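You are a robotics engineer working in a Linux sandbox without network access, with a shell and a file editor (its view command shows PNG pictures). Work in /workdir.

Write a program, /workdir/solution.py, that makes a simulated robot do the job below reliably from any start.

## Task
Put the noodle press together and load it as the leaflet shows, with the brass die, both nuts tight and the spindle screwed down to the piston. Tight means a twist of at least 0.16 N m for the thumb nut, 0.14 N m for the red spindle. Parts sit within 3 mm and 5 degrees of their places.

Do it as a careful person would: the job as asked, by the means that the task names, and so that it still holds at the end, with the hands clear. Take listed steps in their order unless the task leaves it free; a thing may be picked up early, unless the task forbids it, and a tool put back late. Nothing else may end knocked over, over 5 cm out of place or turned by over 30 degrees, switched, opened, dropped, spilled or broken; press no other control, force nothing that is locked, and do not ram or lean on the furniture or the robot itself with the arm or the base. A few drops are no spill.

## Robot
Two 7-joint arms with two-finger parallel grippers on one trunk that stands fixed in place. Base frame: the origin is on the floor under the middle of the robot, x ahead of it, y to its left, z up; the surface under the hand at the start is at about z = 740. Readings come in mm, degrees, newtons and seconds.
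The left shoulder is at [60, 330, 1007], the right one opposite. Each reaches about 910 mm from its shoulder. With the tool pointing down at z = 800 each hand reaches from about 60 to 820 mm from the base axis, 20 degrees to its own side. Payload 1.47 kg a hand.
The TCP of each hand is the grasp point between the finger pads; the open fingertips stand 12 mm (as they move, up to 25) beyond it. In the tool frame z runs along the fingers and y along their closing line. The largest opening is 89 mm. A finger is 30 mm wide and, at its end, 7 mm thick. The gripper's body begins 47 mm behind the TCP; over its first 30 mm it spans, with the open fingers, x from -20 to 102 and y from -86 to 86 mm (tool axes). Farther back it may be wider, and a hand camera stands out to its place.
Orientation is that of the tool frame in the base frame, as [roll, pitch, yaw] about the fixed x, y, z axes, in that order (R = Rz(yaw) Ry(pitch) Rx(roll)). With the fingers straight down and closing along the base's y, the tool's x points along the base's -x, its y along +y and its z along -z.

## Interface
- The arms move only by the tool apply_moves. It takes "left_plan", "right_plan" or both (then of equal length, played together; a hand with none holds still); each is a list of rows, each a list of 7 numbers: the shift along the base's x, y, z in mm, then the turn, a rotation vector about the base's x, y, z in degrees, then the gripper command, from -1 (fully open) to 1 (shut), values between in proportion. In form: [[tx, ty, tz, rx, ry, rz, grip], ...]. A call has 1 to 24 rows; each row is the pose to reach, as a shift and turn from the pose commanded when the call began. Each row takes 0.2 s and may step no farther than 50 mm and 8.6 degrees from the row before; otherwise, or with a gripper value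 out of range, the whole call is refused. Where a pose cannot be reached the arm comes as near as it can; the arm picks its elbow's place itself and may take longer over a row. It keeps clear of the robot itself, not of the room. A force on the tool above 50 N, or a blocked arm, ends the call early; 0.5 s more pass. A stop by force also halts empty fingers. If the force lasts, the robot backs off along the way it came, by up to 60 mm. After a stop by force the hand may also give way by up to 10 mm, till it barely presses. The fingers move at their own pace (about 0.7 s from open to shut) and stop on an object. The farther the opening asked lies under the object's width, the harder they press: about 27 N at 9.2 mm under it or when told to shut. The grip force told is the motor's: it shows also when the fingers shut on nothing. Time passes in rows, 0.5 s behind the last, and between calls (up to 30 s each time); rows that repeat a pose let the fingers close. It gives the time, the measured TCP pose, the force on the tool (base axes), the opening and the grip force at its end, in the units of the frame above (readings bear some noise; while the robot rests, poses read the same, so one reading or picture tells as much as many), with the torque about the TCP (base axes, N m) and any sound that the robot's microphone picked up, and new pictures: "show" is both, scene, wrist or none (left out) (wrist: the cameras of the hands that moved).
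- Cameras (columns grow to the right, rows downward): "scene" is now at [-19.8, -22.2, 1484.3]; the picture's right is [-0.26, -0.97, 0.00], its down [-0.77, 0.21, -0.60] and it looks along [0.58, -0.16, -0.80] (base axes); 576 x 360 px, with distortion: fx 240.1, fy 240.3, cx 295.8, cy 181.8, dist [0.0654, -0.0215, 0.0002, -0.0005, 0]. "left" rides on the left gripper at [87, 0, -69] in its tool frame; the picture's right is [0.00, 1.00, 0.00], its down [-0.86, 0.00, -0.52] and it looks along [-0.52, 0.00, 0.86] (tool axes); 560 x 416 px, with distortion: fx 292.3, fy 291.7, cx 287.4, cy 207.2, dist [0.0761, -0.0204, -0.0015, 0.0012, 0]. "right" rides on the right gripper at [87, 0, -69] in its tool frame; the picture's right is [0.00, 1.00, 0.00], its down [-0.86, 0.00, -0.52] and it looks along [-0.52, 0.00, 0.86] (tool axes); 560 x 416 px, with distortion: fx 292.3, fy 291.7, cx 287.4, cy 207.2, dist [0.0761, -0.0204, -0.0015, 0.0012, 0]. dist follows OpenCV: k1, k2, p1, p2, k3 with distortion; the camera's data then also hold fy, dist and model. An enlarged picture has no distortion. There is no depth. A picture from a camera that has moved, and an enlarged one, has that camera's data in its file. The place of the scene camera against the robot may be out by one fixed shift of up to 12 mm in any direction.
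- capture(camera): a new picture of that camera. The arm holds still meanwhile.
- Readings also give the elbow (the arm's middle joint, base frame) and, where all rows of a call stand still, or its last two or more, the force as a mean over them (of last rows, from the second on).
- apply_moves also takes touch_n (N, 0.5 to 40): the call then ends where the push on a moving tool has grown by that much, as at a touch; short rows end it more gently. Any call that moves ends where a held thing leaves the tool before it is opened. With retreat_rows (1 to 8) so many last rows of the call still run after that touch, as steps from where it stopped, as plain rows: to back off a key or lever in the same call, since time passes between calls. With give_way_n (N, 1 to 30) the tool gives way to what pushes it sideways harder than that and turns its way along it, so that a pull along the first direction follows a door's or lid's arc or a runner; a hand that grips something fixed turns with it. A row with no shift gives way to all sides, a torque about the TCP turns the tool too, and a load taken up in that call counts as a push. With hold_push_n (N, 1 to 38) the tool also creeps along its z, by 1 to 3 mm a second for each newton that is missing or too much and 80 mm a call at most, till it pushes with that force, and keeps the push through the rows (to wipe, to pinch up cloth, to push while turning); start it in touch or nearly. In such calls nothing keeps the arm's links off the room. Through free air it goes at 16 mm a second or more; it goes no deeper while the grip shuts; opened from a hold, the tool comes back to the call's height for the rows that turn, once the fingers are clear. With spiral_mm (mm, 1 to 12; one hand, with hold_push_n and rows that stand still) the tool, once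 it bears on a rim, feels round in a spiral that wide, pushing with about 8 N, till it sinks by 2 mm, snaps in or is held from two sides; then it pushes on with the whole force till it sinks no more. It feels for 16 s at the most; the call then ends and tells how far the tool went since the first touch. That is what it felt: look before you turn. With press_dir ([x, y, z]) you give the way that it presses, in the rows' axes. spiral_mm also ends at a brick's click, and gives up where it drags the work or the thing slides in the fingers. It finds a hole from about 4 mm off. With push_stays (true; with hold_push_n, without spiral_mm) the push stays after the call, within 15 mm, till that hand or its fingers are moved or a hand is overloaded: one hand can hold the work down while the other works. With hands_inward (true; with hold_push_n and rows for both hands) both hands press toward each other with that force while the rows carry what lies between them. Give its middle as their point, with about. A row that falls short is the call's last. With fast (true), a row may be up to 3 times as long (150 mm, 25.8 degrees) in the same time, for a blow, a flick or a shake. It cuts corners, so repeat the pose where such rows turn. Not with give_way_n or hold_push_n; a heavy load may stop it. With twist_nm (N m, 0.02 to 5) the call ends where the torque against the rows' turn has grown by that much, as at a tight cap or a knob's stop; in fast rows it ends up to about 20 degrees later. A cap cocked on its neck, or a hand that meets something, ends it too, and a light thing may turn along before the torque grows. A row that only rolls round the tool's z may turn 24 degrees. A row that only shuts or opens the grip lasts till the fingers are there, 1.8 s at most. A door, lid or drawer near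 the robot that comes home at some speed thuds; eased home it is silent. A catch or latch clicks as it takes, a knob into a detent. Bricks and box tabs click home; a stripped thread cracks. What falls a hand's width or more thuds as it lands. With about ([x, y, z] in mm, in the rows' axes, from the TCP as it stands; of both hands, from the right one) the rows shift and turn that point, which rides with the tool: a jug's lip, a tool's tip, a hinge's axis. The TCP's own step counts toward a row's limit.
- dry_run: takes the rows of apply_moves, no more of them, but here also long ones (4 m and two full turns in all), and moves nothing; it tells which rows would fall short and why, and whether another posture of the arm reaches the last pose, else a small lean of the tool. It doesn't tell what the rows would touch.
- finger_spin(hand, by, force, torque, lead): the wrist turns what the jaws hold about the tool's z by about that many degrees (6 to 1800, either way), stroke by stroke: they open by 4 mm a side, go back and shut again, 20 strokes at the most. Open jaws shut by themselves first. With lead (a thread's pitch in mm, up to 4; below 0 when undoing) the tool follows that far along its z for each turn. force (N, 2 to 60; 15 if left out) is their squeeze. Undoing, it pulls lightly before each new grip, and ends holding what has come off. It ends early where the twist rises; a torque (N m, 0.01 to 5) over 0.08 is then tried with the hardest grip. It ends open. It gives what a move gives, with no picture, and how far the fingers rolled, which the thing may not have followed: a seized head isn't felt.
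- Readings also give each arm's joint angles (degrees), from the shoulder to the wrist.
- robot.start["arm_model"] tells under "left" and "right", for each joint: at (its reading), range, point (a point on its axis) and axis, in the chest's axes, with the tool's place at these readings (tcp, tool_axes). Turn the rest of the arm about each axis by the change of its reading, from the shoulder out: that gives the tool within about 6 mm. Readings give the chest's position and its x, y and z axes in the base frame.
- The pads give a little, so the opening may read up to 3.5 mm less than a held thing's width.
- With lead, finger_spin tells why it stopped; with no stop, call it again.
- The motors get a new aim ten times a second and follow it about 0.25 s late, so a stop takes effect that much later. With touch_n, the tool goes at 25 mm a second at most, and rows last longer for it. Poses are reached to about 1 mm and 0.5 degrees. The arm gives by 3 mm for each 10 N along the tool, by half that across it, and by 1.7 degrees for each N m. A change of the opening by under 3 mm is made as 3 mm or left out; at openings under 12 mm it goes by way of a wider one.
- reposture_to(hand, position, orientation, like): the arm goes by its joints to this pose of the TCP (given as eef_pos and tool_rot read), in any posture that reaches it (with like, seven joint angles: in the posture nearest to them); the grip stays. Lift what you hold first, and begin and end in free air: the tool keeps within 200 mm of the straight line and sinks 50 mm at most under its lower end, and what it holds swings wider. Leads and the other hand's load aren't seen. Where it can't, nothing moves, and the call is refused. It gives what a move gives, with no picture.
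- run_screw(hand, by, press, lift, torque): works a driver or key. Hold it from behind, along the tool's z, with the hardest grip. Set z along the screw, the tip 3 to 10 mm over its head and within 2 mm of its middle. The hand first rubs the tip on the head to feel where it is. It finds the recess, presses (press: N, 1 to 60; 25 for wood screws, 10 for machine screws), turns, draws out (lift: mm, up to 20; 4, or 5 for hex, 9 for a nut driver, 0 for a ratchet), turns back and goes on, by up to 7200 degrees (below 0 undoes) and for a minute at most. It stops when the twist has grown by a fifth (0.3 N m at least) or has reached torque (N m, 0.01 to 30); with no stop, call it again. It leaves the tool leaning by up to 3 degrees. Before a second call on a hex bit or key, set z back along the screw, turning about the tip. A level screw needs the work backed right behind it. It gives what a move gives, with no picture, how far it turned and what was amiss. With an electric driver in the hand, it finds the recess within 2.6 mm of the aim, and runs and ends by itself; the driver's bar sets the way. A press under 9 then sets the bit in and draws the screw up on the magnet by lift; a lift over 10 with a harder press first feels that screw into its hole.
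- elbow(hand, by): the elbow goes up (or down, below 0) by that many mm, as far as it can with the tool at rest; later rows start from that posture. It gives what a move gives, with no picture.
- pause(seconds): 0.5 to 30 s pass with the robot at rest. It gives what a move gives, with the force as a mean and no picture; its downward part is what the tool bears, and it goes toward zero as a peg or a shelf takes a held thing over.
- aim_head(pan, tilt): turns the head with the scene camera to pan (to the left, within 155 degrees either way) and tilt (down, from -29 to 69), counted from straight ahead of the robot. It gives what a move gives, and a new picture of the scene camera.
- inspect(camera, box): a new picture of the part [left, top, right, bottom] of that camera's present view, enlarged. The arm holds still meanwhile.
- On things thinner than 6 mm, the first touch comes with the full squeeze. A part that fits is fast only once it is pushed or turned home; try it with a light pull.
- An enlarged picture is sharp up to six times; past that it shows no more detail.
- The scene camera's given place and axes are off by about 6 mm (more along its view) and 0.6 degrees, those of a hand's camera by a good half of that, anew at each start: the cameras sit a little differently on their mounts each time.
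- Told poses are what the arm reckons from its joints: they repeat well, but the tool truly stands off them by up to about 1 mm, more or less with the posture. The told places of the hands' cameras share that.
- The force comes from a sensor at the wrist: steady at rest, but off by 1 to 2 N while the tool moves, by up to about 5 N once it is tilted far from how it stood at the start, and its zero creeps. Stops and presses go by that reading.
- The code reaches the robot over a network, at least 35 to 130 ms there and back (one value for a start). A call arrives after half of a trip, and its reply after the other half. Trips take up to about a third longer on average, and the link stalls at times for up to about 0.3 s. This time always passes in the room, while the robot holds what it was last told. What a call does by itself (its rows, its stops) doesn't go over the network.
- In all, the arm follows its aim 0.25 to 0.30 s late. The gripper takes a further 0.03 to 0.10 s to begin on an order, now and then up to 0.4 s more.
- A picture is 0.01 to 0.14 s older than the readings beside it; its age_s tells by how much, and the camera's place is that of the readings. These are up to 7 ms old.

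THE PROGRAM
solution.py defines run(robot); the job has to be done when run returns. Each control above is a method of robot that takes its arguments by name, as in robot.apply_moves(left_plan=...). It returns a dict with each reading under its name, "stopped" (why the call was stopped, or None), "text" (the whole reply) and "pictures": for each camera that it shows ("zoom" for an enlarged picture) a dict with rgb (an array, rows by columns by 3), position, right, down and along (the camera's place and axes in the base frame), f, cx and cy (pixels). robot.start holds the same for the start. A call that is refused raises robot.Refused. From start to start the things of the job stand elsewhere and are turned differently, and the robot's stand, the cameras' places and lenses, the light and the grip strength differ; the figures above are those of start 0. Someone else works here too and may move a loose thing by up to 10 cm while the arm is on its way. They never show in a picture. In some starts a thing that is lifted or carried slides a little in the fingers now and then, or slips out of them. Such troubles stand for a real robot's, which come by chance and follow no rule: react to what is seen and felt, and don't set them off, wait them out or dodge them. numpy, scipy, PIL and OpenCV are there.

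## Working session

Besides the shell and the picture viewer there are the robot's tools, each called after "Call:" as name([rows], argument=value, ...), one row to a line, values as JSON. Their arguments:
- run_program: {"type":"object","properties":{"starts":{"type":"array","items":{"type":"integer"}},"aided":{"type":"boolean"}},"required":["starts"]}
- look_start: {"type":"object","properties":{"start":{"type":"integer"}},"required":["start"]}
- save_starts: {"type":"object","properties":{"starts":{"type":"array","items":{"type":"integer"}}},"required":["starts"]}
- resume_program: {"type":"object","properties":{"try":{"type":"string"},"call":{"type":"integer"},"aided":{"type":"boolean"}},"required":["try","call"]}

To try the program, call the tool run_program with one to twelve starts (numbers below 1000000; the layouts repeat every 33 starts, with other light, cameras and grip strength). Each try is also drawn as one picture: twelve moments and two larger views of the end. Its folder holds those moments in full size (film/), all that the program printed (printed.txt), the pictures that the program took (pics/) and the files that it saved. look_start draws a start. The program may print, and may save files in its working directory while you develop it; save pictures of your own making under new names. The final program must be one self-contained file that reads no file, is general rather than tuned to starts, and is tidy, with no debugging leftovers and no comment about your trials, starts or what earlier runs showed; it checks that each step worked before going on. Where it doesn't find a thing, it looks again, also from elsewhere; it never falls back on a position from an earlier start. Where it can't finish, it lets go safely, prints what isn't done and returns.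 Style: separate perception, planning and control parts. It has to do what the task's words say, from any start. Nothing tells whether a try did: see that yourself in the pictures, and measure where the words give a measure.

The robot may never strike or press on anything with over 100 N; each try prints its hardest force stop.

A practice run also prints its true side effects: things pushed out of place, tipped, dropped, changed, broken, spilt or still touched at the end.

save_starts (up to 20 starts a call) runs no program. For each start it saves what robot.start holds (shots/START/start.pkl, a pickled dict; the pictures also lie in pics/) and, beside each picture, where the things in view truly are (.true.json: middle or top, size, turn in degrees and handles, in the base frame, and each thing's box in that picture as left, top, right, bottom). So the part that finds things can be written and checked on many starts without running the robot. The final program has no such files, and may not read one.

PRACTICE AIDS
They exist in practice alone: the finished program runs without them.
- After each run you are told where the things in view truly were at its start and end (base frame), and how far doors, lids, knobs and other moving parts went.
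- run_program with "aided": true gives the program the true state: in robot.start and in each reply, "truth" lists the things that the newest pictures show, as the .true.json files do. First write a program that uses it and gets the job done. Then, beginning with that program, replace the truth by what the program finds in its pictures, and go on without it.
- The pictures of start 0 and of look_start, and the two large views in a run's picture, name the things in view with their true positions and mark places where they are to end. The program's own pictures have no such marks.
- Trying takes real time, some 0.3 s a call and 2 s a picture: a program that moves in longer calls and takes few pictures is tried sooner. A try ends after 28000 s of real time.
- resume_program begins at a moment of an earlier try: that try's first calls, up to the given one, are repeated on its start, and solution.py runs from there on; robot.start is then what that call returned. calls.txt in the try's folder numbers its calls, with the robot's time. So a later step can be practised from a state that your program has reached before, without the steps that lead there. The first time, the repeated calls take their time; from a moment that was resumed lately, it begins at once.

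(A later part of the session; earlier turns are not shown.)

```bash
cd /workdir && cat src/3_planning.py
```

```text
# ======================================================================================
# Planning
# ======================================================================================

SIDES = ("left", "right")
SHOULDERS = {"left": np.array([60.0, 330.0, 1007.0]), "right": np.array([60.0, -330.0, 1007.0])}
UPPER_ARM, UPPER_CRANK = math.hypot(52.5, 293.0), math.atan2(52.5, 293.0)
FOREARM, FOREARM_CRANK = math.hypot(77.5, 342.5), math.atan2(77.5, 342.5)
WRIST_BACK, WRIST_ASIDE = 247.0, 76.0
HOVER = 75.0


def other_side(side):
    return SIDES[1 - SIDES.index(side)]


class Postures:
    """The elbow-up postures of an arm for an array of tool poses."""

    def __init__(self, side, tools):
        self.side, axis = side, tools[..., :3, 2]
        flange = tools[..., :3, 3] - WRIST_BACK * axis - SHOULDERS[side]
        aside = unit(axis * dot(flange, axis)[..., None] - flange)
        for _ in range(5):
            wrist = flange + WRIST_ASIDE * aside
            self.reach = np.linalg.norm(wrist, axis=-1)
            span, along = np.clip(self.reach, 100, UPPER_ARM + FOREARM - 0.1)[..., None], unit(wrist)
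            hinge = unit(np.cross(Z, along))
            ahead = (span ** 2 + UPPER_ARM ** 2 - FOREARM ** 2) / (2 * span)
            elbow = ahead * along + np.sqrt(UPPER_ARM ** 2 - ahead ** 2) * np.cross(along, hinge)
            link = unit(wrist - elbow)
            forearm = math.cos(FOREARM_CRANK) * link + math.sin(FOREARM_CRANK) * np.cross(hinge, link)
            wrist_hinge = unit(np.cross(forearm, axis))
            aside = np.cross(wrist_hinge, axis)
        upper = np.arctan2(dot(elbow, np.cross(hinge, Z)), elbow[..., 2]) - UPPER_CRANK
        bend = np.arccos(np.clip(dot(unit(elbow), link), -1, 1)) + UPPER_CRANK + FOREARM_CRANK
        self.joints = np.degrees(np.stack([
            np.arctan2(along[..., 1], along[..., 0]), upper, 0 * upper, bend,
            np.arctan2(dot(np.cross(hinge, wrist_hinge), forearm), dot(hinge, wrist_hinge)),
            np.arccos(np.clip(dot(forearm, axis), -1, 1)),
            np.arctan2(-dot(tools[..., :3, 0], wrist_hinge), -dot(tools[..., :3, 0], aside))], -1))
        self.elbow, self.wrist, self.forearm = elbow + SHOULDERS[side], wrist + SHOULDERS[side], forearm

    @property
    def readings(self):
        """The joint angles as the robot counts them: the left arm mirrors the right."""
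        return self.joints * ((-1, 1, -1, 1, -1, 1, -1) if self.side == "left" else 1)

    def strain(self, slack=0.0):
        """A cost for coming near the arm's limits, infinite beyond them; slack widens them a little."""
        swivel, _, _, _, twist, bend, roll = np.moveaxis(self.joints, -1, 0)
        inward = swivel if self.side == "right" else -swivel
        loads = [(self.reach, 590, 638, 5), (-self.reach, -290, -200, 20), (np.abs(roll), 85, 135, 12), (inward, 50, 85, 5),
                 (np.abs(twist), 30, 115, 15), (-bend, -35, -14, 6), (bend, 120, 150, 10)]
        return sum(np.where(value > limit + slack * spare, np.inf, 2 * (np.maximum(value - easy, 0) / (limit - easy)) ** 2)
                   for value, easy, limit, spare in loads)

    def balls(self):
        """Centres and radii of balls that cover the arm from the elbow to the wrist."""
        centres = [self.elbow] + [self.wrist - self.forearm * back for back in range(0, 301, 50)]
        return np.stack(centres, -2), np.array([75.0, 70, 70, 60, 55, 55, 55, 60])


@functools.lru_cache(None)
def gripper_balls(opening):
    """Centres and radii of balls that cover the gripper, in the tool frame; the first ten are its fingertips."""
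    half, tip, linkage = opening / 2, fingertip(opening), 32 + 36 * opening / FULL_OPENING
    balls = [(x, side * (half + 3), tip - back, 3.2) for back in (3, 9, 16, 24, 32) for side in (-1, 1) for x in (-12.5, -6, 0, 6, 12.5)]
    for side in (-1, 1):
        balls += [(x, side * (half + 6.5), tip - back, 6.5) for x in (-4, 4) for back in (14, 22, 30)]
        balls += [(x, side * (half + 10), tip - back, 14) for x in (-4, 4) for back in (46, 60)]
        balls += [(0, side * linkage * share, -62, 22) for share in (0.3, 0.65, 1.0)]
        balls += [(0, side * 24, z, 30) for z in (-72, -95)] + [(0, side * 14, z, 40) for z in (-115, -145)]
    balls += [(-40, 0, -88, 20), (-40, 0, -108, 20), (87, 0, -69, 21)]
    balls += [(80 - 47 * share, 0, -80 - 40 * share, 11) for share in np.linspace(0, 1, 6)]
    balls += [(0, 0, z, 52) for z in (-190, -220, -250)]
    return np.array(balls)[:, :3], np.array(balls)[:, 3]


def gripper_at(tools, opening):
    centres, radii = gripper_balls(round(opening))
    return carry(tools, centres), radii


def arm_balls(side, tools, opening, load=None):
    """The balls of a hand, its arm and what it holds."""
    sets = [gripper_at(tools, opening), Postures(side, tools).balls()]
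    if load is not None:
        sets.append((carry(tools, load.skin[::2]), np.zeros(len(load.skin[::2]))))
    return np.concatenate([centres for centres, _ in sets], -2), np.concatenate([radii for _, radii in sets])


def gap_between(balls, others):
    """The least gap between two sets of balls; the first may be an array of sets."""
    spans = cdist(balls[0].reshape(-1, 3), others[0].reshape(-1, 3)) - np.resize(others[1], others[0].size // 3)
    return (spans.min(1).reshape(balls[0].shape[:-1]) - balls[1]).min(-1)


class Scene:
    """What is known of the room: the table with its walls, and the things on it."""

    ROOMY = 30.0

    def __init__(self, table, things):
        self.table, self.things = table, things

    def of(self, shape):
        return [thing for thing in self.things if thing.shape is shape]

    def gaps(self, centres, radii, skip=()):
        """The least gap between sets of balls and the table top, the walls and each thing, along the last axis."""
        radii = np.broadcast_to(radii, centres.shape[:-1])
        gaps = [(centres[..., 2] - radii).min(-1) - TABLE_Z, (self.table.distance(centres) - radii).min(-1) - 10.0]
        for thing in self.things:
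            if thing not in skip:
                size = thing.shape.radius + self.ROOMY + (100.0 if thing.shape is LEAFLET else 0.0)
                offsets = centres - thing.centre
                near = np.einsum("...i,...i", offsets, offsets) < (size + radii) ** 2
                if near.any():
                    gap = np.full(near.shape, self.ROOMY)
                    gap[near] = thing.distance(centres[near]) - radii[near]
                    gaps.append(gap.min(-1))
        return np.minimum(np.stack(gaps, -1), self.ROOMY)

    def hand_gap(self, side, tools, opening, load=None, other_arm=None):
        """The least gap to anything for each pose of a hand, its arm and what it holds."""
        balls = arm_balls(side, tools, opening, load)
        gap = self.gaps(*balls).min(-1)
        return gap if other_arm is None else np.minimum(gap, gap_between(balls, other_arm))

    def on_table(self, points, border=0.0):
        local = carry(inverse(self.table.frame), points)
        return bool((local[..., 0] > border - TABLE_DEPTH / 2).all() and (self.table.distance(points) > border).all())


def crowding(gaps):
    """A cost for narrow gaps, summed over the last axis."""
    return np.where(gaps < 1.0, np.inf, 2.0 * np.exp(-np.maximum(gaps, 0) / 4.0)).sum(-1)


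# --- grips -----------------------------------------------------------------------------------

# Where the pads can bear on a shape: a frame whose y is the closing line, the stretch of its z that they can
# touch, the width there, and a cost.
Pinch = collections.namedtuple("Pinch", "frame low high width cost")
PINCHES = {
    DISH: [Pinch(pose((0, 42.2, 32), rotation(X * -8)), -7, 6, 6.5, 0), Pinch(pose(), 0, 6, 54, 2)],
    CRADLE: [Pinch(pose((0, 28.8, 0)), 1, 15, 18.5, 0.3), Pinch(pose(), 1, 15, 76, 0)],
    DIE: [Pinch(pose(), 8, 19, 57, 0)],
    BARREL: [Pinch(pose(), 1, 69, 48, 0)],
    DOUGH: [Pinch(pose(), 41, 51, 39.4, 0), Pinch(pose(), 2, 14, 39.4, 3)],
    PISTON: [Pinch(pose(), 18, 33, 18, 0), Pinch(pose(), 2, 15, 41.6, 1)],
    BAR: [Pinch(pose((x, 0, 0)), 0, 14, 28, abs(x) / 20) for x in (0, -32, 32)] + [Pinch(pose((32, 0, 7), rotation(X * 90)), -14, 14, 14, 3)],
    NUT: [Pinch(pose(), 7.5, 16, 29.6, 0), Pinch(pose(), 0, 6.5, 18, 2)],
    SPINDLE: [Pinch(pose(), 49, 62, 42, 0), Pinch(pose(), 4, 42, 14, 0)],
}
PITCHES = sorted({*range(-180, 180, 15), -37, -22, -10, -5, 5, 10, 22, 37})
Grip = collections.namedtuple("Grip", "frame width cost family")


def roomy_opening(width):
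    return min(width + 14.0, FULL_OPENING)


@functools.lru_cache(None)
def grips_of(shape):
    """All ways to hold a shape, as tool poses in its frame; the members of a family differ only by a small shift."""
    grips = []
    for number, pinch in enumerate(PINCHES[shape]):
        heights = np.arange(pinch.low + 0.25, pinch.high, 0.5)
        line = carry(pinch.frame, heights[:, None] * Z)
        for pitch, flip in itertools.product(PITCHES, (0, 180)):
            attitude = pinch.frame @ pose(Z * heights.mean(), rotation(Y * pitch) @ rotation(X * 180) @ rotation(Z * flip))
            for aside, depth in itertools.product((0, -8, 8), np.arange(-18, 22.1, 2.0)):
                tool = attitude @ pose((aside, 0, depth - fingertip(pinch.width)))
                on_pad = carry(inverse(tool), line) - Z * fingertip(pinch.width)
                borne = 0.5 * ((np.abs(on_pad[:, 0]) < 13) & (on_pad[:, 2] < -1) & (on_pad[:, 2] > -34)).sum()
                if borne >= 4 and (aside == 0 or abs(wrap(2 * pitch)) > 20):
                    cost = pinch.cost + 10 / min(borne, 22) + 0.03 * abs(aside) + 0.01 * abs(depth - 8)
                    grips.append(Grip(tool, pinch.width, cost, (number, pitch, flip)))
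    free = []
    for grip in grips:
        centres, radii = gripper_at(np.array([grip.frame, backed(grip.frame, 15), backed(grip.frame, 35)]), roomy_opening(grip.width))
        closed, _ = gripper_at(grip.frame, grip.width)
        free.append((shape.distance(centres) - radii).min() > 1.0 and (shape.distance(closed) - radii).min() > -1.5)
    return [grip for grip, ok in zip(grips, free) if ok]


def symmetries(shape):
    return np.array([turn(Z * yaw) for yaw in range(0, 360, shape.period or 15)])


def nearest_twin(shape, frame, like):
    """Of the frames in which a shape looks the same, the one that is turned least against another."""
    across = frame[:3, :3].T @ like[:3, :3]
    yaw = math.degrees(math.atan2(across[1, 0] - across[0, 1], across[0, 0] + across[1, 1]))
    return frame @ turn(Z * (shape.period * round(yaw / shape.period) if shape.period else yaw))


class Holds:
    """The ways for each hand to hold a shape at a frame, coming along the tool's axis and rising straight up.

    The same holds serve to take a thing and, the other way round, to put it.
    """

    def __init__(self, scene, shape, frame, rise, skip=(), upright=1.0, spin=0.0):
        self.scene, self.shape, self.rise, self.skip, self.grips = scene, shape, rise, skip, grips_of(shape)
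        self.frames = frame @ symmetries(shape)
        tools = self.frames[None] @ np.array([grip.frame for grip in self.grips])[:, None]
        tips = np.array([gripper_balls(round(grip.width))[0][:10] for grip in self.grips])
        tilts = np.degrees(np.arccos(np.clip(-tools[..., 2, 2], -1, 1)))
        live = tilts < 80
        index = np.nonzero(live)[0]
        base = np.full(live.shape, np.inf)
        base[live] = crowding(scene.gaps(tips[index] @ np.swapaxes(tools[live][:, :3, :3], 1, 2) + tools[live][:, None, :3, 3], 3.2, skip))
        live = np.isfinite(base)
        self.tools, self.floor, self.costs, self._best = tools, base, {}, {}
        for side in SIDES:
            there = Postures(side, tools[live])
            strain = np.max([there.strain(), Postures(side, shifted(tools[live], Z * rise)).strain(),
                             Postures(side, backed(tools[live], HOVER)).strain(0.5)], axis=0)
            self.costs[side] = np.full(live.shape, np.inf)
            self.costs[side][live] = (strain + upright * (tilts[live] / 25) ** 2 + (there.reach / 900) ** 2
                                      + ((there.joints[:, 6] + spin) / 200) ** 2)

    def bounds(self, side):
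        """For each grip, a cost that its best hold can't go under."""
        return (self.costs[side] + self.floor).min(1)

    def best(self, side, number):
        """The cost and the shape's frame, among those that look the same, of the best hold with a grip."""
        if (side, number) not in self._best:
            live = np.flatnonzero(np.isfinite(self.costs[side][number]))
            tools, width = self.tools[number, live], self.grips[number].width
            coming = np.stack([backed(tools, way) for way in np.linspace(0, HOVER, 5)], 1)
            rising = np.stack([shifted(tools, Z * way) for way in np.linspace(0, self.rise, 2 + int(self.rise / 20))], 1)
            costs = self.costs[side][number, live] + np.max([
                crowding(self.scene.gaps(*gripper_at(coming, roomy_opening(width)), self.skip).min(1)),
                crowding(self.scene.gaps(*gripper_at(rising, width), self.skip).min(1))], axis=0)
            arm = Postures(side, np.concatenate([coming[:, ::4], rising[:, -1:]], 1))
            costs += crowding(self.scene.gaps(*arm.balls(), self.skip).min(1) / 2)
            self._best[side, number] = costs.min(), self.frames[live[costs.argmin()]]
        return self._best[side, number]


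Carry = collections.namedtuple("Carry", "cost side grip frames")


def best_carries(ends, sides=SIDES, count=1):
    """The cheapest ways to hold a shape with one grip at each of the given Holds, at most one per hand and family."""
    grips, queue = ends[0].grips, []
    for side in sides:
        bounds = sum(holds.bounds(side) for holds in ends) + [grip.cost for grip in grips]
        queue += [(bounds[number], side, number) for number in np.flatnonzero(np.isfinite(bounds))]
    found, tries = {}, collections.Counter()
    for bound, side, number in sorted(queue):
        if sum(way.cost <= bound for way in found.values()) >= count:
            break
        key = side, grips[number].family
        tries[key] += 1
        if tries[key] <= 6:
            costs, frames = zip(*[holds.best(side, number) for holds in ends])
            cost = grips[number].cost + sum(costs)
            if cost < (found[key].cost if key in found else np.inf):
                found[key] = Carry(cost, side, grips[number], frames)
    return sorted(found.values(), key=lambda way: way.cost)[:count]


Handover = collections.namedtuple("Handover", "cost take put second meeting")


def plan_handover(scene, picks, puts):
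    """How one hand takes a thing and passes it to the other, which can put it; second is that one's pose on the thing."""
    pairs = [(take, put) for side in SIDES for take in best_carries([picks], [side], 14)
             for put in best_carries([puts], [other_side(side)], 6)]
    best = None
    for take, put in sorted(pairs, key=lambda pair: pair[0].cost + pair[1].cost):
        if best and take.cost + put.cost + 1.0 > best.cost:
            break
        first, seconds = take.grip.frame, symmetries(picks.shape) @ put.grip.frame
        leaving = gripper_at(np.array([backed(first, way) for way in (0, 15, 35)]), roomy_opening(take.grip.width))
        coming = gripper_at(np.stack([backed(seconds, way) for way in (0, 15, 35, HOVER)], 1), roomy_opening(put.grip.width))
        gaps = np.minimum(gap_between(coming, gripper_at(first, take.grip.width)).min(1),
                          gap_between(gripper_at(seconds, put.grip.width), leaving))
        for number in np.argsort(-gaps)[:4]:
            if gaps[number] > 2.5:
                cost, meeting = plan_meeting(scene, picks.skip, take.side, first, seconds[number])
                cost += take.cost + put.cost + 2 * crowding(gaps[number:number + 1])
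                if cost < (best.cost if best else np.inf):
                    best = Handover(cost, take, put, seconds[number], meeting)
    return best


@functools.lru_cache(None)
def meeting_poses(side):
    """Poses in front of the robot in which a hand may take something from the other."""
    inward = -1 if side == "left" else 1
    return np.array([tool_of(side, (x, y, z, inward * roll, pitch, spin))
                     for x, y, z in itertools.product((360, 440, 520), range(-210, 211, 70), (900, 980, 1060))
                     for roll, pitch, spin in itertools.product((0, 25, 50, 75), (-25, 0, 25), range(-120, 121, 30))])


def plan_meeting(scene, skip, giver, first, second):
    """The cost and the thing's frame where two hands with these poses on it can meet."""
    frames = meeting_poses(other_side(giver)) @ inverse(second)
    holders = ((giver, first), (other_side(giver), second))
    costs = (frames[:, 2, 3] - 900) / 100
    for side, grip in holders:
        live = np.isfinite(costs)
        costs[live] += np.maximum(*[Postures(side, backed(frames[live] @ grip, way)).strain() for way in (0, HOVER)])
    for number in np.argsort(costs)[:min(150, np.isfinite(costs).sum())]:
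        tools = [np.array([backed(frames[number] @ grip, way) for way in (0, HOVER)]) for _, grip in holders]
        arms = [arm_balls(side, each, 60) for (side, _), each in zip(holders, tools)]
        if (min(scene.gaps(*arm, skip).min() for arm in arms) >= scene.ROOMY
                and gap_between(*[Postures(side, each).balls() for (side, _), each in zip(holders, tools)]).min() > 40):
            return costs[number], frames[number]
    return np.inf, None


def viewpoints(scene, side, target, distances):
    """Free tool poses from which a hand's camera looks at a point, and their costs."""
    tools, costs = [], []
    for distance, slant, azimuth, roll in itertools.product(distances, (15, 32, 50), range(0, 360, 30), range(0, 360, 30)):
        axes = rotation(Z * azimuth) @ rotation(Y * (180 - slant)) @ rotation(Z * roll)
        tools.append(pose(target - distance * axes[:, 2], axes) @ inverse(CAMERA_AT))
        costs.append(2 * math.log(distance / distances[0]) + (angle_between(tools[-1][:3, 2], -Z) / 35) ** 2)
    tools = np.array(tools)
    costs = costs + Postures(side, tools).strain()
    live = np.flatnonzero(costs < 6)
    live = live[(scene.hand_gap(side, shifted(tools[live], Z * -25), FULL_OPENING) >= scene.ROOMY) & (tools[live, 2, 3] > TABLE_Z + 130)]
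    return tools[live], costs[live]


def varied(tools, costs, count):
    """Some cheap poses that are turned far against each other."""
    chosen = [costs.argmin()]
    while len(chosen) < count:
        apart = 3 - np.einsum("aij,bij->ab", tools[:, :3, :3], tools[chosen, :3, :3])
        chosen.append((4 * np.sqrt(np.maximum(apart.min(1), 0)) - costs).argmax())
    return tools[chosen]


# --- routes ----------------------------------------------------------------------------------

def stance_of(side, tool):
    """A tool pose as place, tilt and spin, counted from the arm's own direction; mixing stances never overwinds the wrist."""
    local = rotation(Z * -bearing(tool[:3, 3] - SHOULDERS[side])) @ tool[:3, :3]
    tilt = swing(-Z, local[:, 2])
    return np.concatenate([tool[:3, 3], tilt[:2], [bearing(rotation(-tilt) @ local[:, 0])]])


def tool_of(side, stance):
    place, tilt, spin = np.array(stance[:3], float), np.append(stance[3:5], 0), stance[5]
    return pose(place, rotation(Z * bearing(place - SHOULDERS[side])) @ rotation(tilt) @ rotation(Z * spin) @ rotation(X * 180))


def poses_along(side, route, step, turn_step, eased=False):
    """Tool poses along a route of stances, without its start; eased ones lie closer together at each corner."""
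    tools = []
    for start, end in zip(route, route[1:]):
        axes = np.array([tool_of(side, stance)[:3, :3] for stance in np.linspace(start, end, 7)])
        turning = 6 * np.linalg.norm(rotation_vector(axes[1:] @ np.swapaxes(axes[:-1], 1, 2)), axis=1).max()
        count = math.ceil(max(length(end[:3] - start[:3]) / step, turning / turn_step) - 0.01)
        speeds = np.ones(count + 2 * eased * (count > 0))
        if eased:
            speeds = np.minimum(np.minimum(speeds.cumsum(), speeds.cumsum()[::-1]) / 2.5, 1.0)
        tools += [tool_of(side, start + (end - start) * share) for share in speeds.cumsum() / max(speeds.sum(), 1e-9)]
    return np.array(tools or [tool_of(side, route[-1])])


def plan_route(scene, side, start, end, opening, load=None, other_arm=None):
    """Stances through which a hand goes from one tool pose to another in free air, as low and direct as it can."""
    first, last = stance_of(side, start), stance_of(side, end)
    at_ends = scene.hand_gap(side, np.array([start, end]), opening, load, other_arm)
    lowest = TABLE_Z + (110.0 if load is None else 45.0 + load.skin[:, 2].max())
    routes = [[first, last]] if length(first[:3] - last[:3]) < 60 or min(first[2], last[2]) > lowest else []
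    middle = (first + last) / 2
    inward = np.append(unit((SHOULDERS[side] - middle[:3]) * (1, 1, 0)), (0, 0, 0))
    for height in np.arange(max(lowest, min(first[2], last[2])), 1200, 30):
        a, b, via = (np.concatenate([stance[:2], [max(stance[2], height)], stance[3:]]) for stance in (first, last, middle))
        routes.append([first, a, b, last])
        for way in (110, 220):
            routes += [[first, a, via + way * inward, b, last], [first, a, a + way * inward, b + way * inward, b, last]]

    def effort(route):
        steps = np.diff(np.array(route)[:, :3], axis=0)
        return np.linalg.norm(steps, axis=1).sum() + np.abs(steps[:, 2]).sum() / 2
    routes.sort(key=effort)
    for margin, route in itertools.product((22.0, 9.0), routes):
        tools = poses_along(side, route, 14, 6)
        ways = [np.linalg.norm(tools[:, :3, 3] - stance[:3], axis=1) for stance in (first, last)]
        if np.isfinite(Postures(side, tools[ways[0] > 40]).strain(1.0)).all():
            needed = np.minimum(margin, np.minimum(*[gap - 1.5 + 0.1 * way for gap, way in zip(at_ends, ways)]))
            if (scene.hand_gap(side, tools, opening, load, other_arm) > needed).all():
                return route
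    raise Trouble(f"there is no free way for the {side} hand")
```

```bash
cd /workdir && cat src/4_control.py src/5_job.py
```

```text
# ======================================================================================
# Control
# ======================================================================================

ROWS_PER_CALL = 22
GIVE = np.array([0.15, 0.15, 0.3])  # mm that the tool gives for each newton, in its own axes


class Rig:
    """The robot with its latest readings."""

    def __init__(self, robot):
        self.robot, self.readings = robot, robot.start
        self.hands = {side: Hand(self, side) for side in SIDES}
        self.head_error = np.eye(4)

    def call(self, name, **arguments):
        try:
            reply = getattr(self.robot, name)(**arguments)
        except self.robot.Refused as refusal:
            raise Trouble(f"{name} was refused: {refusal}") from None
        if "left_eef_pos" in reply:
            self.readings = reply
        return reply

    def picture(self, camera, box, error):
        view = View.of(self.call("inspect", camera=camera, box=[int(round(edge)) for edge in box])["pictures"]["zoom"])
        view.camera = view.camera @ error
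        return view

    def head_wide(self):
        return self.picture("scene", self._head_box(), self.head_error)

    def head_close(self):
        """One sharp picture of the work area, joined from enlarged tiles."""
        head = View.of(self.call("aim_head", pan=0, tilt=52)["pictures"]["scene"])
        (near, right), (far, left) = WORK_AREA
        corners = head.project([(near, left, TABLE_Z), (near, right, TABLE_Z), (far + 20, 0, TABLE_Z + 90), (near, 0, TABLE_Z)])
        columns, rows = self._head_box()[2:]
        first, last, top, bottom = max(corners[0, 0], 0), min(corners[1, 0], columns), corners[2, 1], corners[3, 1]
        width = max((last - first + 12) / 3, (bottom - top + 6) / 2 * columns / rows)
        height = width * rows / columns
        return View.joined([self.picture("scene", (column, row, column + width, row + height), self.head_error)
                            for row in (top, bottom - height) for column in np.linspace(first, last - width, 3)])

    def _head_box(self):
        return (0, 0, *np.shape(self.robot.start["pictures"]["scene"]["rgb"])[1::-1])


class Hand:
    """One arm with its gripper and camera; load is what it holds, as a Thing in the tool frame."""

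    def __init__(self, rig, side):
        self.rig, self.side = rig, side
        self.asked, self.load = FULL_OPENING, None
        self.camera_error = np.eye(4)

    def _reading(self, name):
        return np.array(self.rig.readings[f"{self.side}_{name}"], float)

    @property
    def tool(self):
        return pose(self._reading("eef_pos"), Rotation.from_euler("xyz", self._reading("tool_rot"), degrees=True).as_matrix())

    @property
    def force(self):
        return self._reading("ft_force")

    @property
    def torque(self):
        return self._reading("torque")

    @property
    def opening(self):
        return float(self._reading("grip_width"))

    @property
    def joints(self):
        return self._reading("joint angles")

    @property
    def fingers(self):
        return fingers_at(self.tool, self.opening)

    @property
    def balls(self):
        return arm_balls(self.side, self.tool, self.opening, self.load)

    @property
    def held(self):
        """The load where it is now."""
        return Thing(self.load.shape, self.tool @ self.load.frame)

    def picture(self, points=None, margin=0.0):
        """A picture of the hand's camera, enlarged to some points and a margin in mm around them."""
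        lens = self.rig.robot.start["pictures"][self.side]
        size = np.array(np.shape(lens["rgb"])[1::-1], float)
        box = np.append((0, 0), size)
        if points is not None:
            seen = carry(inverse(self.tool @ CAMERA_AT), points)
            depths = np.maximum(seen[:, 2:], 30.0)
            pixels = np.clip((lens["cx"], lens["cy"]) + lens["f"] * seen[:, :2] / depths, 0, size)
            span = np.ptp(pixels, axis=0) + 2 * (margin + 3) * lens["f"] / depths.min()
            half = size * np.clip((span / size).max(), 1 / 5, 1) / 2
            middle = np.clip((pixels.min(0) + pixels.max(0)) / 2, half, size - half)
            box = np.append(middle - half, middle + half)
        return self.rig.picture(self.side, box, self.camera_error)

    # --- motions ---

    def play(self, rows, **guards):
        """Plays rows of shift, turn and opening; tells whether a guard has ended them."""
        plan = [[*map(float, row[:6]), float(np.clip(1 - 2 * row[6] / FULL_OPENING, -1, 1))] for row in rows]
        stop = self.rig.call("apply_moves", **{f"{self.side}_plan": plan}, **guards)["stopped"]
        if stop and "left the tool" in stop and self.load is not None:
            raise Dropped(f"the {self.load.shape.name} slipped out of the {self.side} hand")
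        if stop and not ("was asked" in stop or "left the tool" in stop):
            raise Trouble(f"the {self.side} arm stopped: {stop}")
        return bool(stop)

    def follow(self, tools, rest=0, **guards):
        """Goes through tool poses, one per row, and rests at the last."""
        origin, tools = self.tool, list(tools) + [tools[-1]] * rest
        for first in range(0, len(tools), ROWS_PER_CALL):
            part = tools[first:first + ROWS_PER_CALL]
            rows = [[*(tool[:3, 3] - origin[:3, 3]), *rotation_vector(tool[:3, :3] @ origin[:3, :3].T), self.asked] for tool in part]
            if self.play(rows, **guards):
                return True
            origin = part[-1]
        return False

    def straight(self, tool, step=20.0, rest=0, **guards):
        """Goes straight to a pose nearby."""
        start = self.tool
        shift, vector = tool[:3, 3] - start[:3, 3], rotation_vector(tool[:3, :3] @ start[:3, :3].T)
        count = max(1, math.ceil(length(shift) / step), math.ceil(length(vector) / 4))
        return self.follow([pose(start[:3, 3] + shift * k / count, rotation(vector * k / count) @ start[:3, :3])
                            for k in range(1, count + 1)], rest, **guards)

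    def travel(self, route):
        """Follows a planned route and makes sure that the tool has come to its end."""
        step = 42.0 if self.load is None else 32.0
        end = tool_of(self.side, route[-1])
        self.follow(poses_along(self.side, route, step, 7.5, eased=True), rest=1)
        if self.misses(end, 6.0, 3.0) or np.abs(self.joints - Postures(self.side, end).readings).max() > 40:
            self.reposture(end)
        if self.misses(end, 6.0, 3.0):
            raise Trouble(f"the {self.side} hand fell short of its aim")

    def misses(self, tool, shift, angle):
        miss = inverse(tool) @ self.tool
        return length(miss[:3, 3]) > shift or length(rotation_vector(miss[:3, :3])) > angle

    def reposture(self, tool):
        self.rig.call("reposture_to", hand=self.side, position=tool[:3, 3].tolist(),
                      orientation=Rotation.from_matrix(tool[:3, :3]).as_euler("xyz", degrees=True).tolist(),
                      like=Postures(self.side, tool).readings.tolist())

    def set_opening(self, opening):
        self.asked = opening
        self.play([[0, 0, 0, 0, 0, 0, opening]] * 2)

    def rest_force(self):
        """The force on the tool as a mean at rest."""
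        self.play([[0, 0, 0, 0, 0, 0, self.asked]] * 2)
        return self.force

    def yield_to(self, push):
        """Shifts the tool by as much as takes a push off it."""
        axes = self.tool[:3, :3]
        self.play([[*(axes @ (GIVE * (axes.T @ push))), 0, 0, 0, self.asked]] * 2)

    def lower(self, seat_height, narrows):
        """Lowers the load until it bears on its seat, easing it in where it meets a rim.

        narrows: heights above the seat at which it enters something. Gives the height left and the force at rest.
        """
        free = self.rest_force()
        aim = self.tool
        feelers = [np.append(offset, 0) for radius, count in ((1.3, 6), (2.6, 9)) for offset in circle(radius, count=count)]
        start = aim[:3, 3].copy()
        for _ in range(30):
            height, heights = self.tool[2, 3] - seat_height, []
            while height > -4.0:
                height -= 1.5 if any(-3 < height - narrow < 8 for narrow in (0, *narrows)) else 4.5
                heights.append(height)
            here = self.tool
            touched = self.follow([shifted(here, Z * (seat_height + height - here[2, 3])) for height in heights or [-4.0]], touch_n=3.0)
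            push = self.rest_force() - free
            left = self.tool[2, 3] - seat_height
            trace("lower", touched, "left", round(left, 2), "push", push, "xy", self.tool[:2, 3] - start[:2])
            if left < 1.5:
                self.yield_to(push - Z * min(push[2], 1.0))
                return left
            sideways = push * (1, 1, 0)
            if length(sideways) > max(0.8, 0.2 * push[2]):
                self.yield_to(push + 2.5 * unit(sideways))
            elif push[2] > 1.5:
                if not feelers:
                    break
                self.yield_to(push + 6 * Z)
                self.straight(pose(np.append((start + feelers.pop(0))[:2], self.tool[2, 3]), aim[:3, :3]))
        raise Trouble(f"the {self.load.shape.name} doesn't go in; it stays {left:.0f} mm too high")


# ======================================================================================
# The job
# ======================================================================================

PARKED = {"left": (260, 400, 1260, 0, 0, 0), "right": (260, -310, 1260, 0, 0, 0)}
LIFT = 40.0

# A step of the leaflet: the part, what it sits on and where, how far above that the hand lets go,
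# and the heights above that at which it enters something.
Step = collections.namedtuple("Step", "shape base place fall narrows")
STEPS = [
    Step(DISH, STAND, (0, 0, 24.5), 0, (4,)),
    Step(CRADLE, STAND, (0, 0, 76), 0, (139, 112)),
    Step(DIE, CRADLE, (0, 0, 8), 0, (8,)),
    Step(BARREL, DIE, (0, 0, 12), 0, (8,)),
    Step(DOUGH, BARREL, (0, 0, 0), 32, (38,)),
    Step(PISTON, BARREL, (0, 0, 53), 0, (17,)),
    Step(BAR, STAND, (0, 0, 188), 0, (27,)),
    Step(NUT, STAND, (POST_X, 0, 202), 12, (1,)),
    Step(NUT, STAND, (-POST_X, 0, 202), 12, (1,)),
    Step(SPINDLE, BAR, (0, 0, -5), 20, (2,)),
]


class Job:
    def __init__(self, robot):
        self.rig = Rig(robot)
        self.hands = self.rig.hands
        self.scene, self.press = None, []

    @property
    def stand(self):
        return self.press[0]

    # --- getting about ---

    def go(self, hand, tool, opening=None):
        if opening is not None:
            hand.asked = opening
        width = hand.opening if hand.load is not None else max(hand.opening, hand.asked)
        other = self.hands[other_side(hand.side)]
        hand.travel(plan_route(self.scene, hand.side, hand.tool, tool, width, hand.load, other.balls))

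    def park(self, *hands):
        for hand in hands:
            parked = tool_of(hand.side, PARKED[hand.side])
            if hand.misses(parked, 20, 10):
                self.go(hand, parked)

    def take_turn(self, side):
        """The hand of a side, with the other one out of its way."""
        self.park(self.hands[other_side(side)])
        return self.hands[side]

    def unfold(self):
        """Brings both arms from any start into their easy posture, clear of the head's view."""
        for hand in sorted(self.hands.values(), key=lambda hand: hand.side == "left"):
            here = stance_of(hand.side, hand.tool)
            wound = hand.joints[6] * (1 if hand.side == "left" else -1)
            here[5] += 360 * round((wound - here[5]) / 360)
            above = np.array([here[0], here[1], max(here[2], 1130), *here[3:]])
            inside = np.array([400, PARKED[hand.side][1] * 0.8, 1170, 0, 0, 0])
            hand.travel([here, above, inside, np.array(PARKED[hand.side], float)])

    # --- getting to know the room ---

    def survey(self):
        self.unfold()
        self.rig.call("aim_head", pan=0, tilt=52)
        wide = self.rig.head_wide()
        self.scene = Scene(*find_room(wide))
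        stands = search(wide, STAND, *WORK_AREA, self.scene.things, slack=6)
        if not stands:
            raise Trouble("the stand isn't in sight")
        self.press = stands[:1]
        self.stand.frame[2, 3] = TABLE_Z
        self.scene.things.append(self.stand)
        for side in sorted(SIDES, key=lambda side: -length(self.stand.centre - SHOULDERS[side])):
            self.calibrate_hand(self.take_turn(side))
        self.park(*self.hands.values())
        close = self.rig.head_close()
        self.rig.head_error, stand = calibrate([close], self.stand, (0.5, 0.5, 0.1), (9, 9, 9, 0.4, 0.4, 0.4))
        trace("head", self.rig.head_error[:3, 3], rotation_vector(self.rig.head_error[:3, :3]), stand.score)
        close.camera, wide.camera = close.camera @ self.rig.head_error, wide.camera @ self.rig.head_error
        table, leaflets = find_room(wide)
        self.scene = Scene(table, leaflets + self.press)
        self.scene.things += find_all(close, self.scene)

    def calibrate_hand(self, hand):
        """Finds how the hand's camera truly sits, and where the stand is, from several views of the stand."""
        tools = varied(*viewpoints(self.scene, hand.side, self.stand.centre - 25 * Z, (290, 370, 470, 590)), 4)
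        views, hiders = [], []
        for tool in sorted(tools, key=lambda tool: -stance_of(hand.side, tool)[5]):
            self.go(hand, tool, FULL_OPENING)
            views.append(hand.picture(self.stand.skin, 25))
            hiders.append(hand.fingers)
        place = self.stand.centre[:2]
        guess = Scan(views[-1], STAND, place - 130, place + 130).candidates(0, 1)[0]
        hand.camera_error, stand = calibrate(views, guess, (10, 10, 3), (3, 3, 3, 0.35, 0.35, 0.35), hiders)
        trace("calibrated", hand.side, hand.camera_error[:3, 3], rotation_vector(hand.camera_error[:3, :3]), stand.score, stand.frame[:3, 3], bearing(stand.frame[:3, 0]))
        self.stand.frame = stand.frame

    # --- taking ---

    def others(self, thing):
        return [other for other in self.scene.things if other is not thing]

    def look_for(self, hand, thing):
        """Measures a loose thing from above; tells whether it is in sight."""
        tilt = min(thing.shape.tilts, key=lambda tilt: abs(tilt - lean(thing.frame)))
        for points, reach in ((thing.skin, 20), (None, 130)):
            view, place = hand.picture(points, reach), thing.centre[:2]
            found = search(view, thing.shape, place - reach, place + reach, self.others(thing), [tilt], 1 if reach < 50 else 3, hand.fingers)
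            trace("look", thing.shape.name, [(t.centre - thing.centre, round(t.score, 2), round(t.rank, 2), round(t.colour, 2), round(lean(t.frame), 1)) for t in found])
            show(view, found[:1], "look")
            if found:
                thing.frame = nearest_twin(thing.shape, found[0].frame, thing.frame)
                return True
        return False

    def pick(self, thing, way):
        """Takes a thing with the hand and grip of a plan, and lifts it."""
        hand, grip = self.take_turn(way.side), way.grip
        planned = thing.frame = way.frames[0]
        self.go(hand, backed(thing.frame @ grip.frame, HOVER), roomy_opening(grip.width))
        if not self.look_for(hand, thing):
            self.scene.things.remove(thing)
            raise Trouble(f"the {thing.shape.name} is no longer where it was")
        change = inverse(planned) @ thing.frame
        if length(change[:3, 3]) > 12 or length(rotation_vector(change[:3, :3])) > 15:
            raise Trouble(f"the {thing.shape.name} lies differently than seen before")
        self.close_on(hand, thing, thing.frame @ grip.frame, grip.width)
        self.scene.things.remove(thing)
        hand.straight(shifted(hand.tool, Z * LIFT), 10)
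        return hand

    def close_on(self, hand, thing, tool, width):
        hand.straight(backed(tool, HOVER - 15))
        if hand.straight(tool, 5, touch_n=5.0) and hand.misses(tool, 3, 3):
            hand.straight(backed(tool, HOVER))
            raise Trouble(f"the fingers met something on their way to the {thing.shape.name}")
        hand.straight(tool)
        hand.set_opening(width - 3 if thing.shape is DOUGH else 0.0)
        trace("closed", thing.shape.name, hand.opening, hand._reading("gripper_force"), "force", hand.force)
        if abs(hand.opening - width) > 5.5:
            hand.set_opening(roomy_opening(width))
            hand.straight(backed(tool, HOVER))
            raise Trouble(f"the fingers didn't close on the {thing.shape.name}")
        hand.load = Thing(thing.shape, inverse(hand.tool) @ thing.frame)

    def hand_over(self, giver, plan):
        """Passes the load to the other hand."""
        taker, grip = self.hands[other_side(giver.side)], plan.put.grip
        self.go(giver, plan.meeting @ plan.take.grip.frame)
        self.measure_load(giver)
        self.go(taker, backed(giver.held.frame @ plan.second, HOVER), roomy_opening(grip.width))
        view = taker.picture(giver.held.skin, 12)
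        seen = fit_thing([view], giver.held, (1.5, 1.5, 1.5, 1, 1, 1), hider([], giver.fingers))
        show(view, [seen], "handover")
        trace("handover", seen.centre - giver.held.centre, seen.score)
        seen.frame = seen.frame @ plan.second @ inverse(grip.frame)
        self.close_on(taker, seen, seen.frame @ grip.frame, grip.width)
        giver.load = None
        giver.set_opening(roomy_opening(plan.take.grip.width))
        giver.straight(backed(giver.tool, HOVER), 12)
        self.park(giver)
        return taker

    def fetch(self, thing, goal, rise):
        """Gets a thing into a hand that can put it at a goal; gives that hand and the goal's twin that suits it."""
        picks = Holds(self.scene, thing.shape, thing.frame, LIFT, [thing])
        puts = Holds(self.scene, thing.shape, goal, rise, [thing], *((8.0, 90.0) if thing.shape in (NUT, SPINDLE) else ()))
        direct = best_carries([picks, puts])
        if thing.shape is not SPINDLE and direct:
            trace("direct", direct[0].cost, direct[0].side, direct[0].grip.family)
            return self.pick(thing, direct[0]), direct[0].frames[1]
        plan = plan_handover(self.scene, picks, puts)
        if plan is None:
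            raise Trouble(f"no hand can bring the {thing.shape.name} to its place")
        trace("handover", plan.cost, plan.take.side, plan.take.grip.family, plan.put.grip.family, plan.meeting[:3, 3], plan.meeting[:3, 2])
        return self.hand_over(self.pick(thing, plan.take), plan), plan.put.frames[0]

    # --- putting ---

    def measure_load(self, hand):
        """Sees how the load sits in the fingers."""
        held = hand.held
        view = hand.picture(held.skin, 8)
        seen = fit_thing([view], held, (2, 1, 2, 1, 3, 1 if held.shape.period else 0.01), hider([], hand.fingers),
                         (2.5, 1.5, 0.8, 0.5, 0.3, 0.25), hand.tool[:3, :3])
        show(view, [seen], "load", hand.fingers)
        change = inverse(hand.tool) @ seen.frame @ inverse(hand.load.frame)
        trace("load", hand.tool[:3, :3].T @ (seen.centre - held.centre), rotation_vector(change[:3, :3]), round(seen.score, 2))
        hand.load.frame = inverse(hand.tool) @ seen.frame

    def measure_press(self, hand, points=None):
        """Sees where the press stands, as the hand's camera has it from here."""
        view = hand.picture(np.vstack([thing.skin for thing in self.press]) if points is None else points, 10)
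        hidden_by = hider(self.press + ([hand.held] if hand.load else []), hand.fingers)
        seen = fit_thing([view], self.stand, (2, 2, 1, 0, 0, 0.5), hidden_by, riders=self.press[1:])
        trace("press", seen.frame[:3, 3] - self.stand.frame[:3, 3], bearing(seen.frame[:3, 0]) - bearing(self.stand.frame[:3, 0]), round(seen.score, 2))
        motion = seen.frame @ inverse(self.stand.frame)
        for thing in self.press:
            thing.frame = motion @ thing.frame
        show(view, self.press, "press", hidden_by)
        return view

    def seat_of(self, step):
        base = next(thing for thing in self.press if thing.shape is step.base)
        return pose(carry(base.frame, step.place), self.stand.frame[:3, :3])

    def install(self, step):
        thing = min((thing for thing in self.scene.of(step.shape) if thing not in self.press), key=lambda t: length(t.centre - self.seat_of(step)[:3, 3]))
        rise = max(step.narrows) + 14
        hand, goal = self.fetch(thing, shifted(self.seat_of(step), Z * step.fall), rise)

        def aim(above):
            seat = nearest_twin(step.shape, shifted(self.seat_of(step), Z * (step.fall + above)), goal)
            return seat @ inverse(hand.load.frame)
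        self.go(hand, aim(rise))
        self.measure_load(hand)
        self.measure_press(hand)
        hand.straight(aim(rise - 5))
        hand.straight(aim(rise - 8))
        if step.shape in (NUT, SPINDLE):
            return experiment(self, hand, step, aim)
        left = hand.lower(aim(0)[2, 3], step.narrows)
        thing.frame, width = self.seat_of(step), hand.opening
        hand.load = None
        hand.set_opening(roomy_opening(width))
        hand.straight(backed(hand.tool, HOVER), 15, rest=1)
        view = self.measure_press(hand)
        seen = fit_thing([view], thing, (1.5, 1.5, 1.5, 1.5, 1.5, 1 if step.shape.period else 0), hider(self.press, hand.fingers))
        trace("placed", step.shape.name, self.stand.frame[:3, :3].T @ (seen.centre - thing.centre), lean(seen.frame), seen.score)
        show(view, [seen], "placed", hider(self.press, hand.fingers))
        thing.frame = shifted(thing.frame, (seen.centre - thing.centre) * (1, 1, 0))
        self.press.append(thing)
        self.scene.things.append(thing)


def run(robot):
    job = Job(robot)
    job.survey()
    for step in STEPS:
        job.install(step)
```

```bash
cd /workdir && cat dev/hooks.py dev/x1.py dev/mk.py dev/ed.py dev/load.py dev/p1.py dev/sheet.py; ls runs/011_start2 runs/011_start2/pics | head -60
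```

```text
# ---- development hooks ----
import os,time,pickle,base64,traceback,zlib
np.set_printoptions(precision=2,suppress=True,linewidth=200)
_D={'n':0,'rig':None}
def _f(a):
    if isinstance(a,(float,np.floating)): return '%.2f'%a
    return str(a).replace('np.float64','').replace('array','')
def trace(*a):
    r=_D['rig']; print('[%d %.0fs]'%(_D.get('calls',0),r.readings['t'] if r else 0),*map(_f,a))
def show(view,things,tag,hidden_by=None):
    im=((view.rgb/255.)**.8*255).astype(np.uint8)[...,::-1].copy()
    for t in things:
        h=hidden_by
        if h is not None and getattr(h,'__name__','')=='before': h=h(t)
        s=EdgeSearch(view,t.shape,inverse(view.camera)@t.frame,1,h)
        if len(s.points):
            for p in s.start: cv2.circle(im,tuple(np.round(p*16).astype(int)),10,(0,255,0),-1,cv2.LINE_AA,4)
    _D['n']+=1; cv2.putText(im,'%d %s c%d'%(_D['n'],tag,_D.get('calls',0)),(4,14),0,.5,(0,255,255)); cv2.imwrite('v%03d_%s.jpg'%(_D['n'],tag),im)
_call=Rig.call
def _logged(self,name,**k):
    _D['rig']=self; r=_call(self,name,**k); _D['calls']=_D.get('calls',0)+1
    if r.get('stopped') and 'was asked' not in r['stopped']: trace('STOP',name,r['stopped'])
    if name=='reposture_to': trace('REPOSTURE',k['hand'],np.array(k['like']))
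    for t in r.get('truth',[]) or []: _D.setdefault('truth',{})[t['name']+(str(round(t['centre'][1]/40)) if 'nut' in t['name'] else '')]=t
    return r
Rig.call=_logged
SHAPES={s.name:s for s in ON_TABLE+[LEAFLET,TABLE]}
def dump(job,tag):
    th=lambda t:(t.shape.name,t.frame)
    st=dict(table=th(job.scene.table),things=[th(t) for t in job.scene.things],press=[job.scene.things.index(t) for t in job.press],head=job.rig.head_error,
        hands={s:(h.asked,h.load and th(h.load),h.camera_error) for s,h in job.hands.items()},calls=_D.get('calls',0),
        lens={c:dict(f=p['f'],cx=p['cx'],cy=p['cy'],shape=np.shape(p['rgb'])) for c,p in job.rig.robot.start['pictures'].items()})
    pickle.dump(st,open('state_%s.pkl'%tag,'wb')); trace('== dump',tag)
def restore(job,st):
    th=lambda t:Thing(SHAPES[t[0]],t[1])
    job.scene=Scene(th(st['table']),[th(t) for t in st['things']]); job.press=[job.scene.things[i] for i in st['press']]; job.rig.head_error=st['head']
    for s,(a,l,e) in st['hands'].items(): h=job.hands[s]; h.asked=a; h.load=l and th(l); h.camera_error=e
    job.rig.robot.start['pictures']={c:dict(p,rgb=np.zeros(p['shape'],np.uint8)) for c,p in st['lens'].items()}
    _D['calls']=st['calls']; job.rig.call('pause',seconds=0.5)
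def experiment(job,hand,step,aim):
    dump(job,'nut'); raise SystemExit
def run(robot):
    job=Job(robot)
    try:
        job.survey()
        for t in job.scene.things: trace(t.shape.name,t.centre,round(t.score,2),round(getattr(t,'rank',0),2),round(lean(t.frame)))
        for k,step in enumerate(STEPS):
            dump(job,str(k)); job.install(step)
    except SystemExit: pass
    except Exception: traceback.print_exc()
import sys,glob,base64
s=''.join(open(f).read() for f in sorted(glob.glob('/workdir/src/[0-9]_*.py')))+open('/workdir/dev/hooks.py').read()
if len(sys.argv)>2: s+='\nSTATE=pickle.loads(base64.b64decode(%r))\n'%base64.b64encode(open(sys.argv[2],'rb').read()).decode()
s+=open(sys.argv[1]).read()
compile(s,'solution.py','exec'); open('/workdir/solution.py','w').write(s)
class Ed:
    def __init__(s,p): s.p='/workdir/'+p; s.s=open(s.p).read()
    def __enter__(s): return s
    def __exit__(s,t,*a):
        if t is None: open(s.p,'w').write(s.s)
    def r(s,a,b):
        assert a in s.s,a
        s.s=s.s.replace(a,b)
    def span(s,a,b,new):
        i=s.s.index(a); j=s.s.index(b,i) if b else len(s.s); s.s=s.s[:i]+new+s.s[j:]
import glob,pickle,sys,time,os
for f in sorted(glob.glob('/workdir/src/[0-9]_*.py')): exec(compile(open(f).read(),f,'exec'))
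np.set_printoptions(precision=2,suppress=True,linewidth=170)
sys.path.insert(0,'/workdir/dev')
from rect import tile
NAMES={'noodle press stand':STAND,'noodle dish':DISH,'wooden cradle':CRADLE,'brass die':DIE,'slotted steel die':STEEL_DIE,'steel barrel':BARREL,'rice dough':DOUGH,'piston':PISTON,'cross bar':BAR,'thumb nut':NUT,'red spindle':SPINDLE,'spindle rest':REST,'dough board':BOARD}
def truth_thing(t):
    sh=NAMES[t['name']]; c=t['centre']
    return Thing(sh,pose((c[0],c[1],t['foot_top_z'][0]),rotation(Z*t['yaw'])))
def overlay(view,things,scale=1,hidden_by=None,gamma=.75,col=(0,255,0)):
    im=cv2.resize(((view.rgb/255.)**gamma*255).astype(np.uint8)[...,::-1],None,fx=scale,fy=scale,interpolation=cv2.INTER_CUBIC).copy()
    for t in things:
        s=EdgeSearch(view,t.shape,inverse(view.camera)@t.frame,1,hidden_by)
        if len(s.points):
            for p in s.start: cv2.circle(im,tuple(np.round(((p+.5)*scale-.5)*16).astype(int)),14,col,-1,cv2.LINE_AA,4)
    return im
exec(open('/workdir/dev/load.py').read())
import json
def layout(s):
    th={}
    for c in ('scene','left','right'):
        for t in json.load(open(f'/workdir/shots/{s}/pics/000_{c}.true.json'))['things']: th[(t['name'],tuple(t['centre']))]=t
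    things=[]
    for t in th.values():
        if t['name']=='red spindle': things.append(Thing(SPINDLE,SPINDLE.resting(71,t['yaw'],t['centre'][:2])))
        elif t['name'] in NAMES: x=truth_thing(t); x.frame[2,3]=max(x.frame[2,3],740); things.append(x)
        elif 'leaflet' in t['name']: things.append(Thing(LEAFLET,pose(t['centre'][:2]+[740],rotation(Z*(t['yaw']+90)))@pose((-96,0,0))))
    return Scene(Thing(TABLE,pose((800,-200,740))),things)
def seats(st):
    F=st.frame; up=lambda z,x=0:F@pose((x,0,z))
    return [(DISH,up(24.5),25),(CRADLE,up(76),155),(DIE,up(84),25),(BARREL,up(96),25),(DOUGH,up(96+30),55),(PISTON,up(149),35),(BAR,up(188),42),(NUT,up(212,80),25),(NUT,up(212,-80),25),(SPINDLE,up(202),25)]
if __name__=='__main__':
  t0=time.time()
  for sh in PINCHES: print(sh.name,len(grips_of(sh)),end='; ')
  print(time.time()-t0)
  d=pickle.load(open('/workdir/shots/0/start.pkl','rb'))
  T=pose(d['left_eef_pos'],Rotation.from_euler('xyz',d['left_tool_rot'],degrees=True).as_matrix()); print(Postures('left',T).readings,d['left_joint angles'],stance_of('left',T))
  for s in range(int(sys.argv[1]),int(sys.argv[2])):
    sc=layout(s); st=sc.of(STAND)[0]; done=[]; t0=time.time(); line=''
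    for sh,goal,rise in seats(st):
        th=[t for t in sc.of(sh) if t not in done][0]
        a=Holds(sc,sh,th.frame,40,[th]); b=Holds(sc,sh,goal,rise,[th],upright=6 if sh in(NUT,SPINDLE) else 1)
        r=[best_carries(e) for e in ([a,b],[a],[b])]
        f=lambda w:'%s%.1f/%d,%d'%(w[0].side[0],w[0].cost,w[0].grip.family[0],w[0].grip.family[1]) if w else '--'
        line+=' '+sh.name.split()[-1][:4]+' '+(f(r[0]) if r[0] and r[0][0].cost<8 else '['+' '.join(map(f,r))+']')
        th.frame=goal if sh is not DOUGH else shifted(goal,Z*-30); done.append(th)
    print(s,st.frame[:2,3],line,'%.0fs'%(time.time()-t0))
import sys,glob,cv2
sys.path.insert(0,'/workdir/dev'); from rect import tile
d=glob.glob('/workdir/runs/%s*'%sys.argv[1])[0]; fs=sorted(glob.glob(d+'/v*.jpg'))
sel=sys.argv[2:]
if sel and sel[0].isdigit(): fs=[f for f in fs if int(sel[0])<=int(f.split('/v')[-1][:3])<=int(sel[1])]
elif sel: fs=[f for f in fs if any(k in f.split('/')[-1] for k in sel)]
ims=[cv2.imread(f) for f in fs]; n=len(ims); cols=2 if n<=4 else 3 if n<=9 else 4 if n<=16 else 5
w=min(560,1700//cols); ims=[cv2.resize(i,(w,int(i.shape[0]*w/i.shape[1])),interpolation=cv2.INTER_AREA) for i in ims]
cv2.imwrite('/tmp/a.png',tile(ims,cols)); print(n)
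runs/011_start2:
calls.txt
film
film.png
pics
printed.txt
solution.py

runs/011_start2/pics:
000_left.json
000_left.png
000_right.json
000_right.png
000_scene.json
000_scene.png
007_scene.json
007_scene.png
008_zoom.json
008_zoom.png
012_zoom.json
012_zoom.png
015_zoom.json
015_zoom.png
017_zoom.json
017_zoom.png
020_zoom.json
020_zoom.png
```

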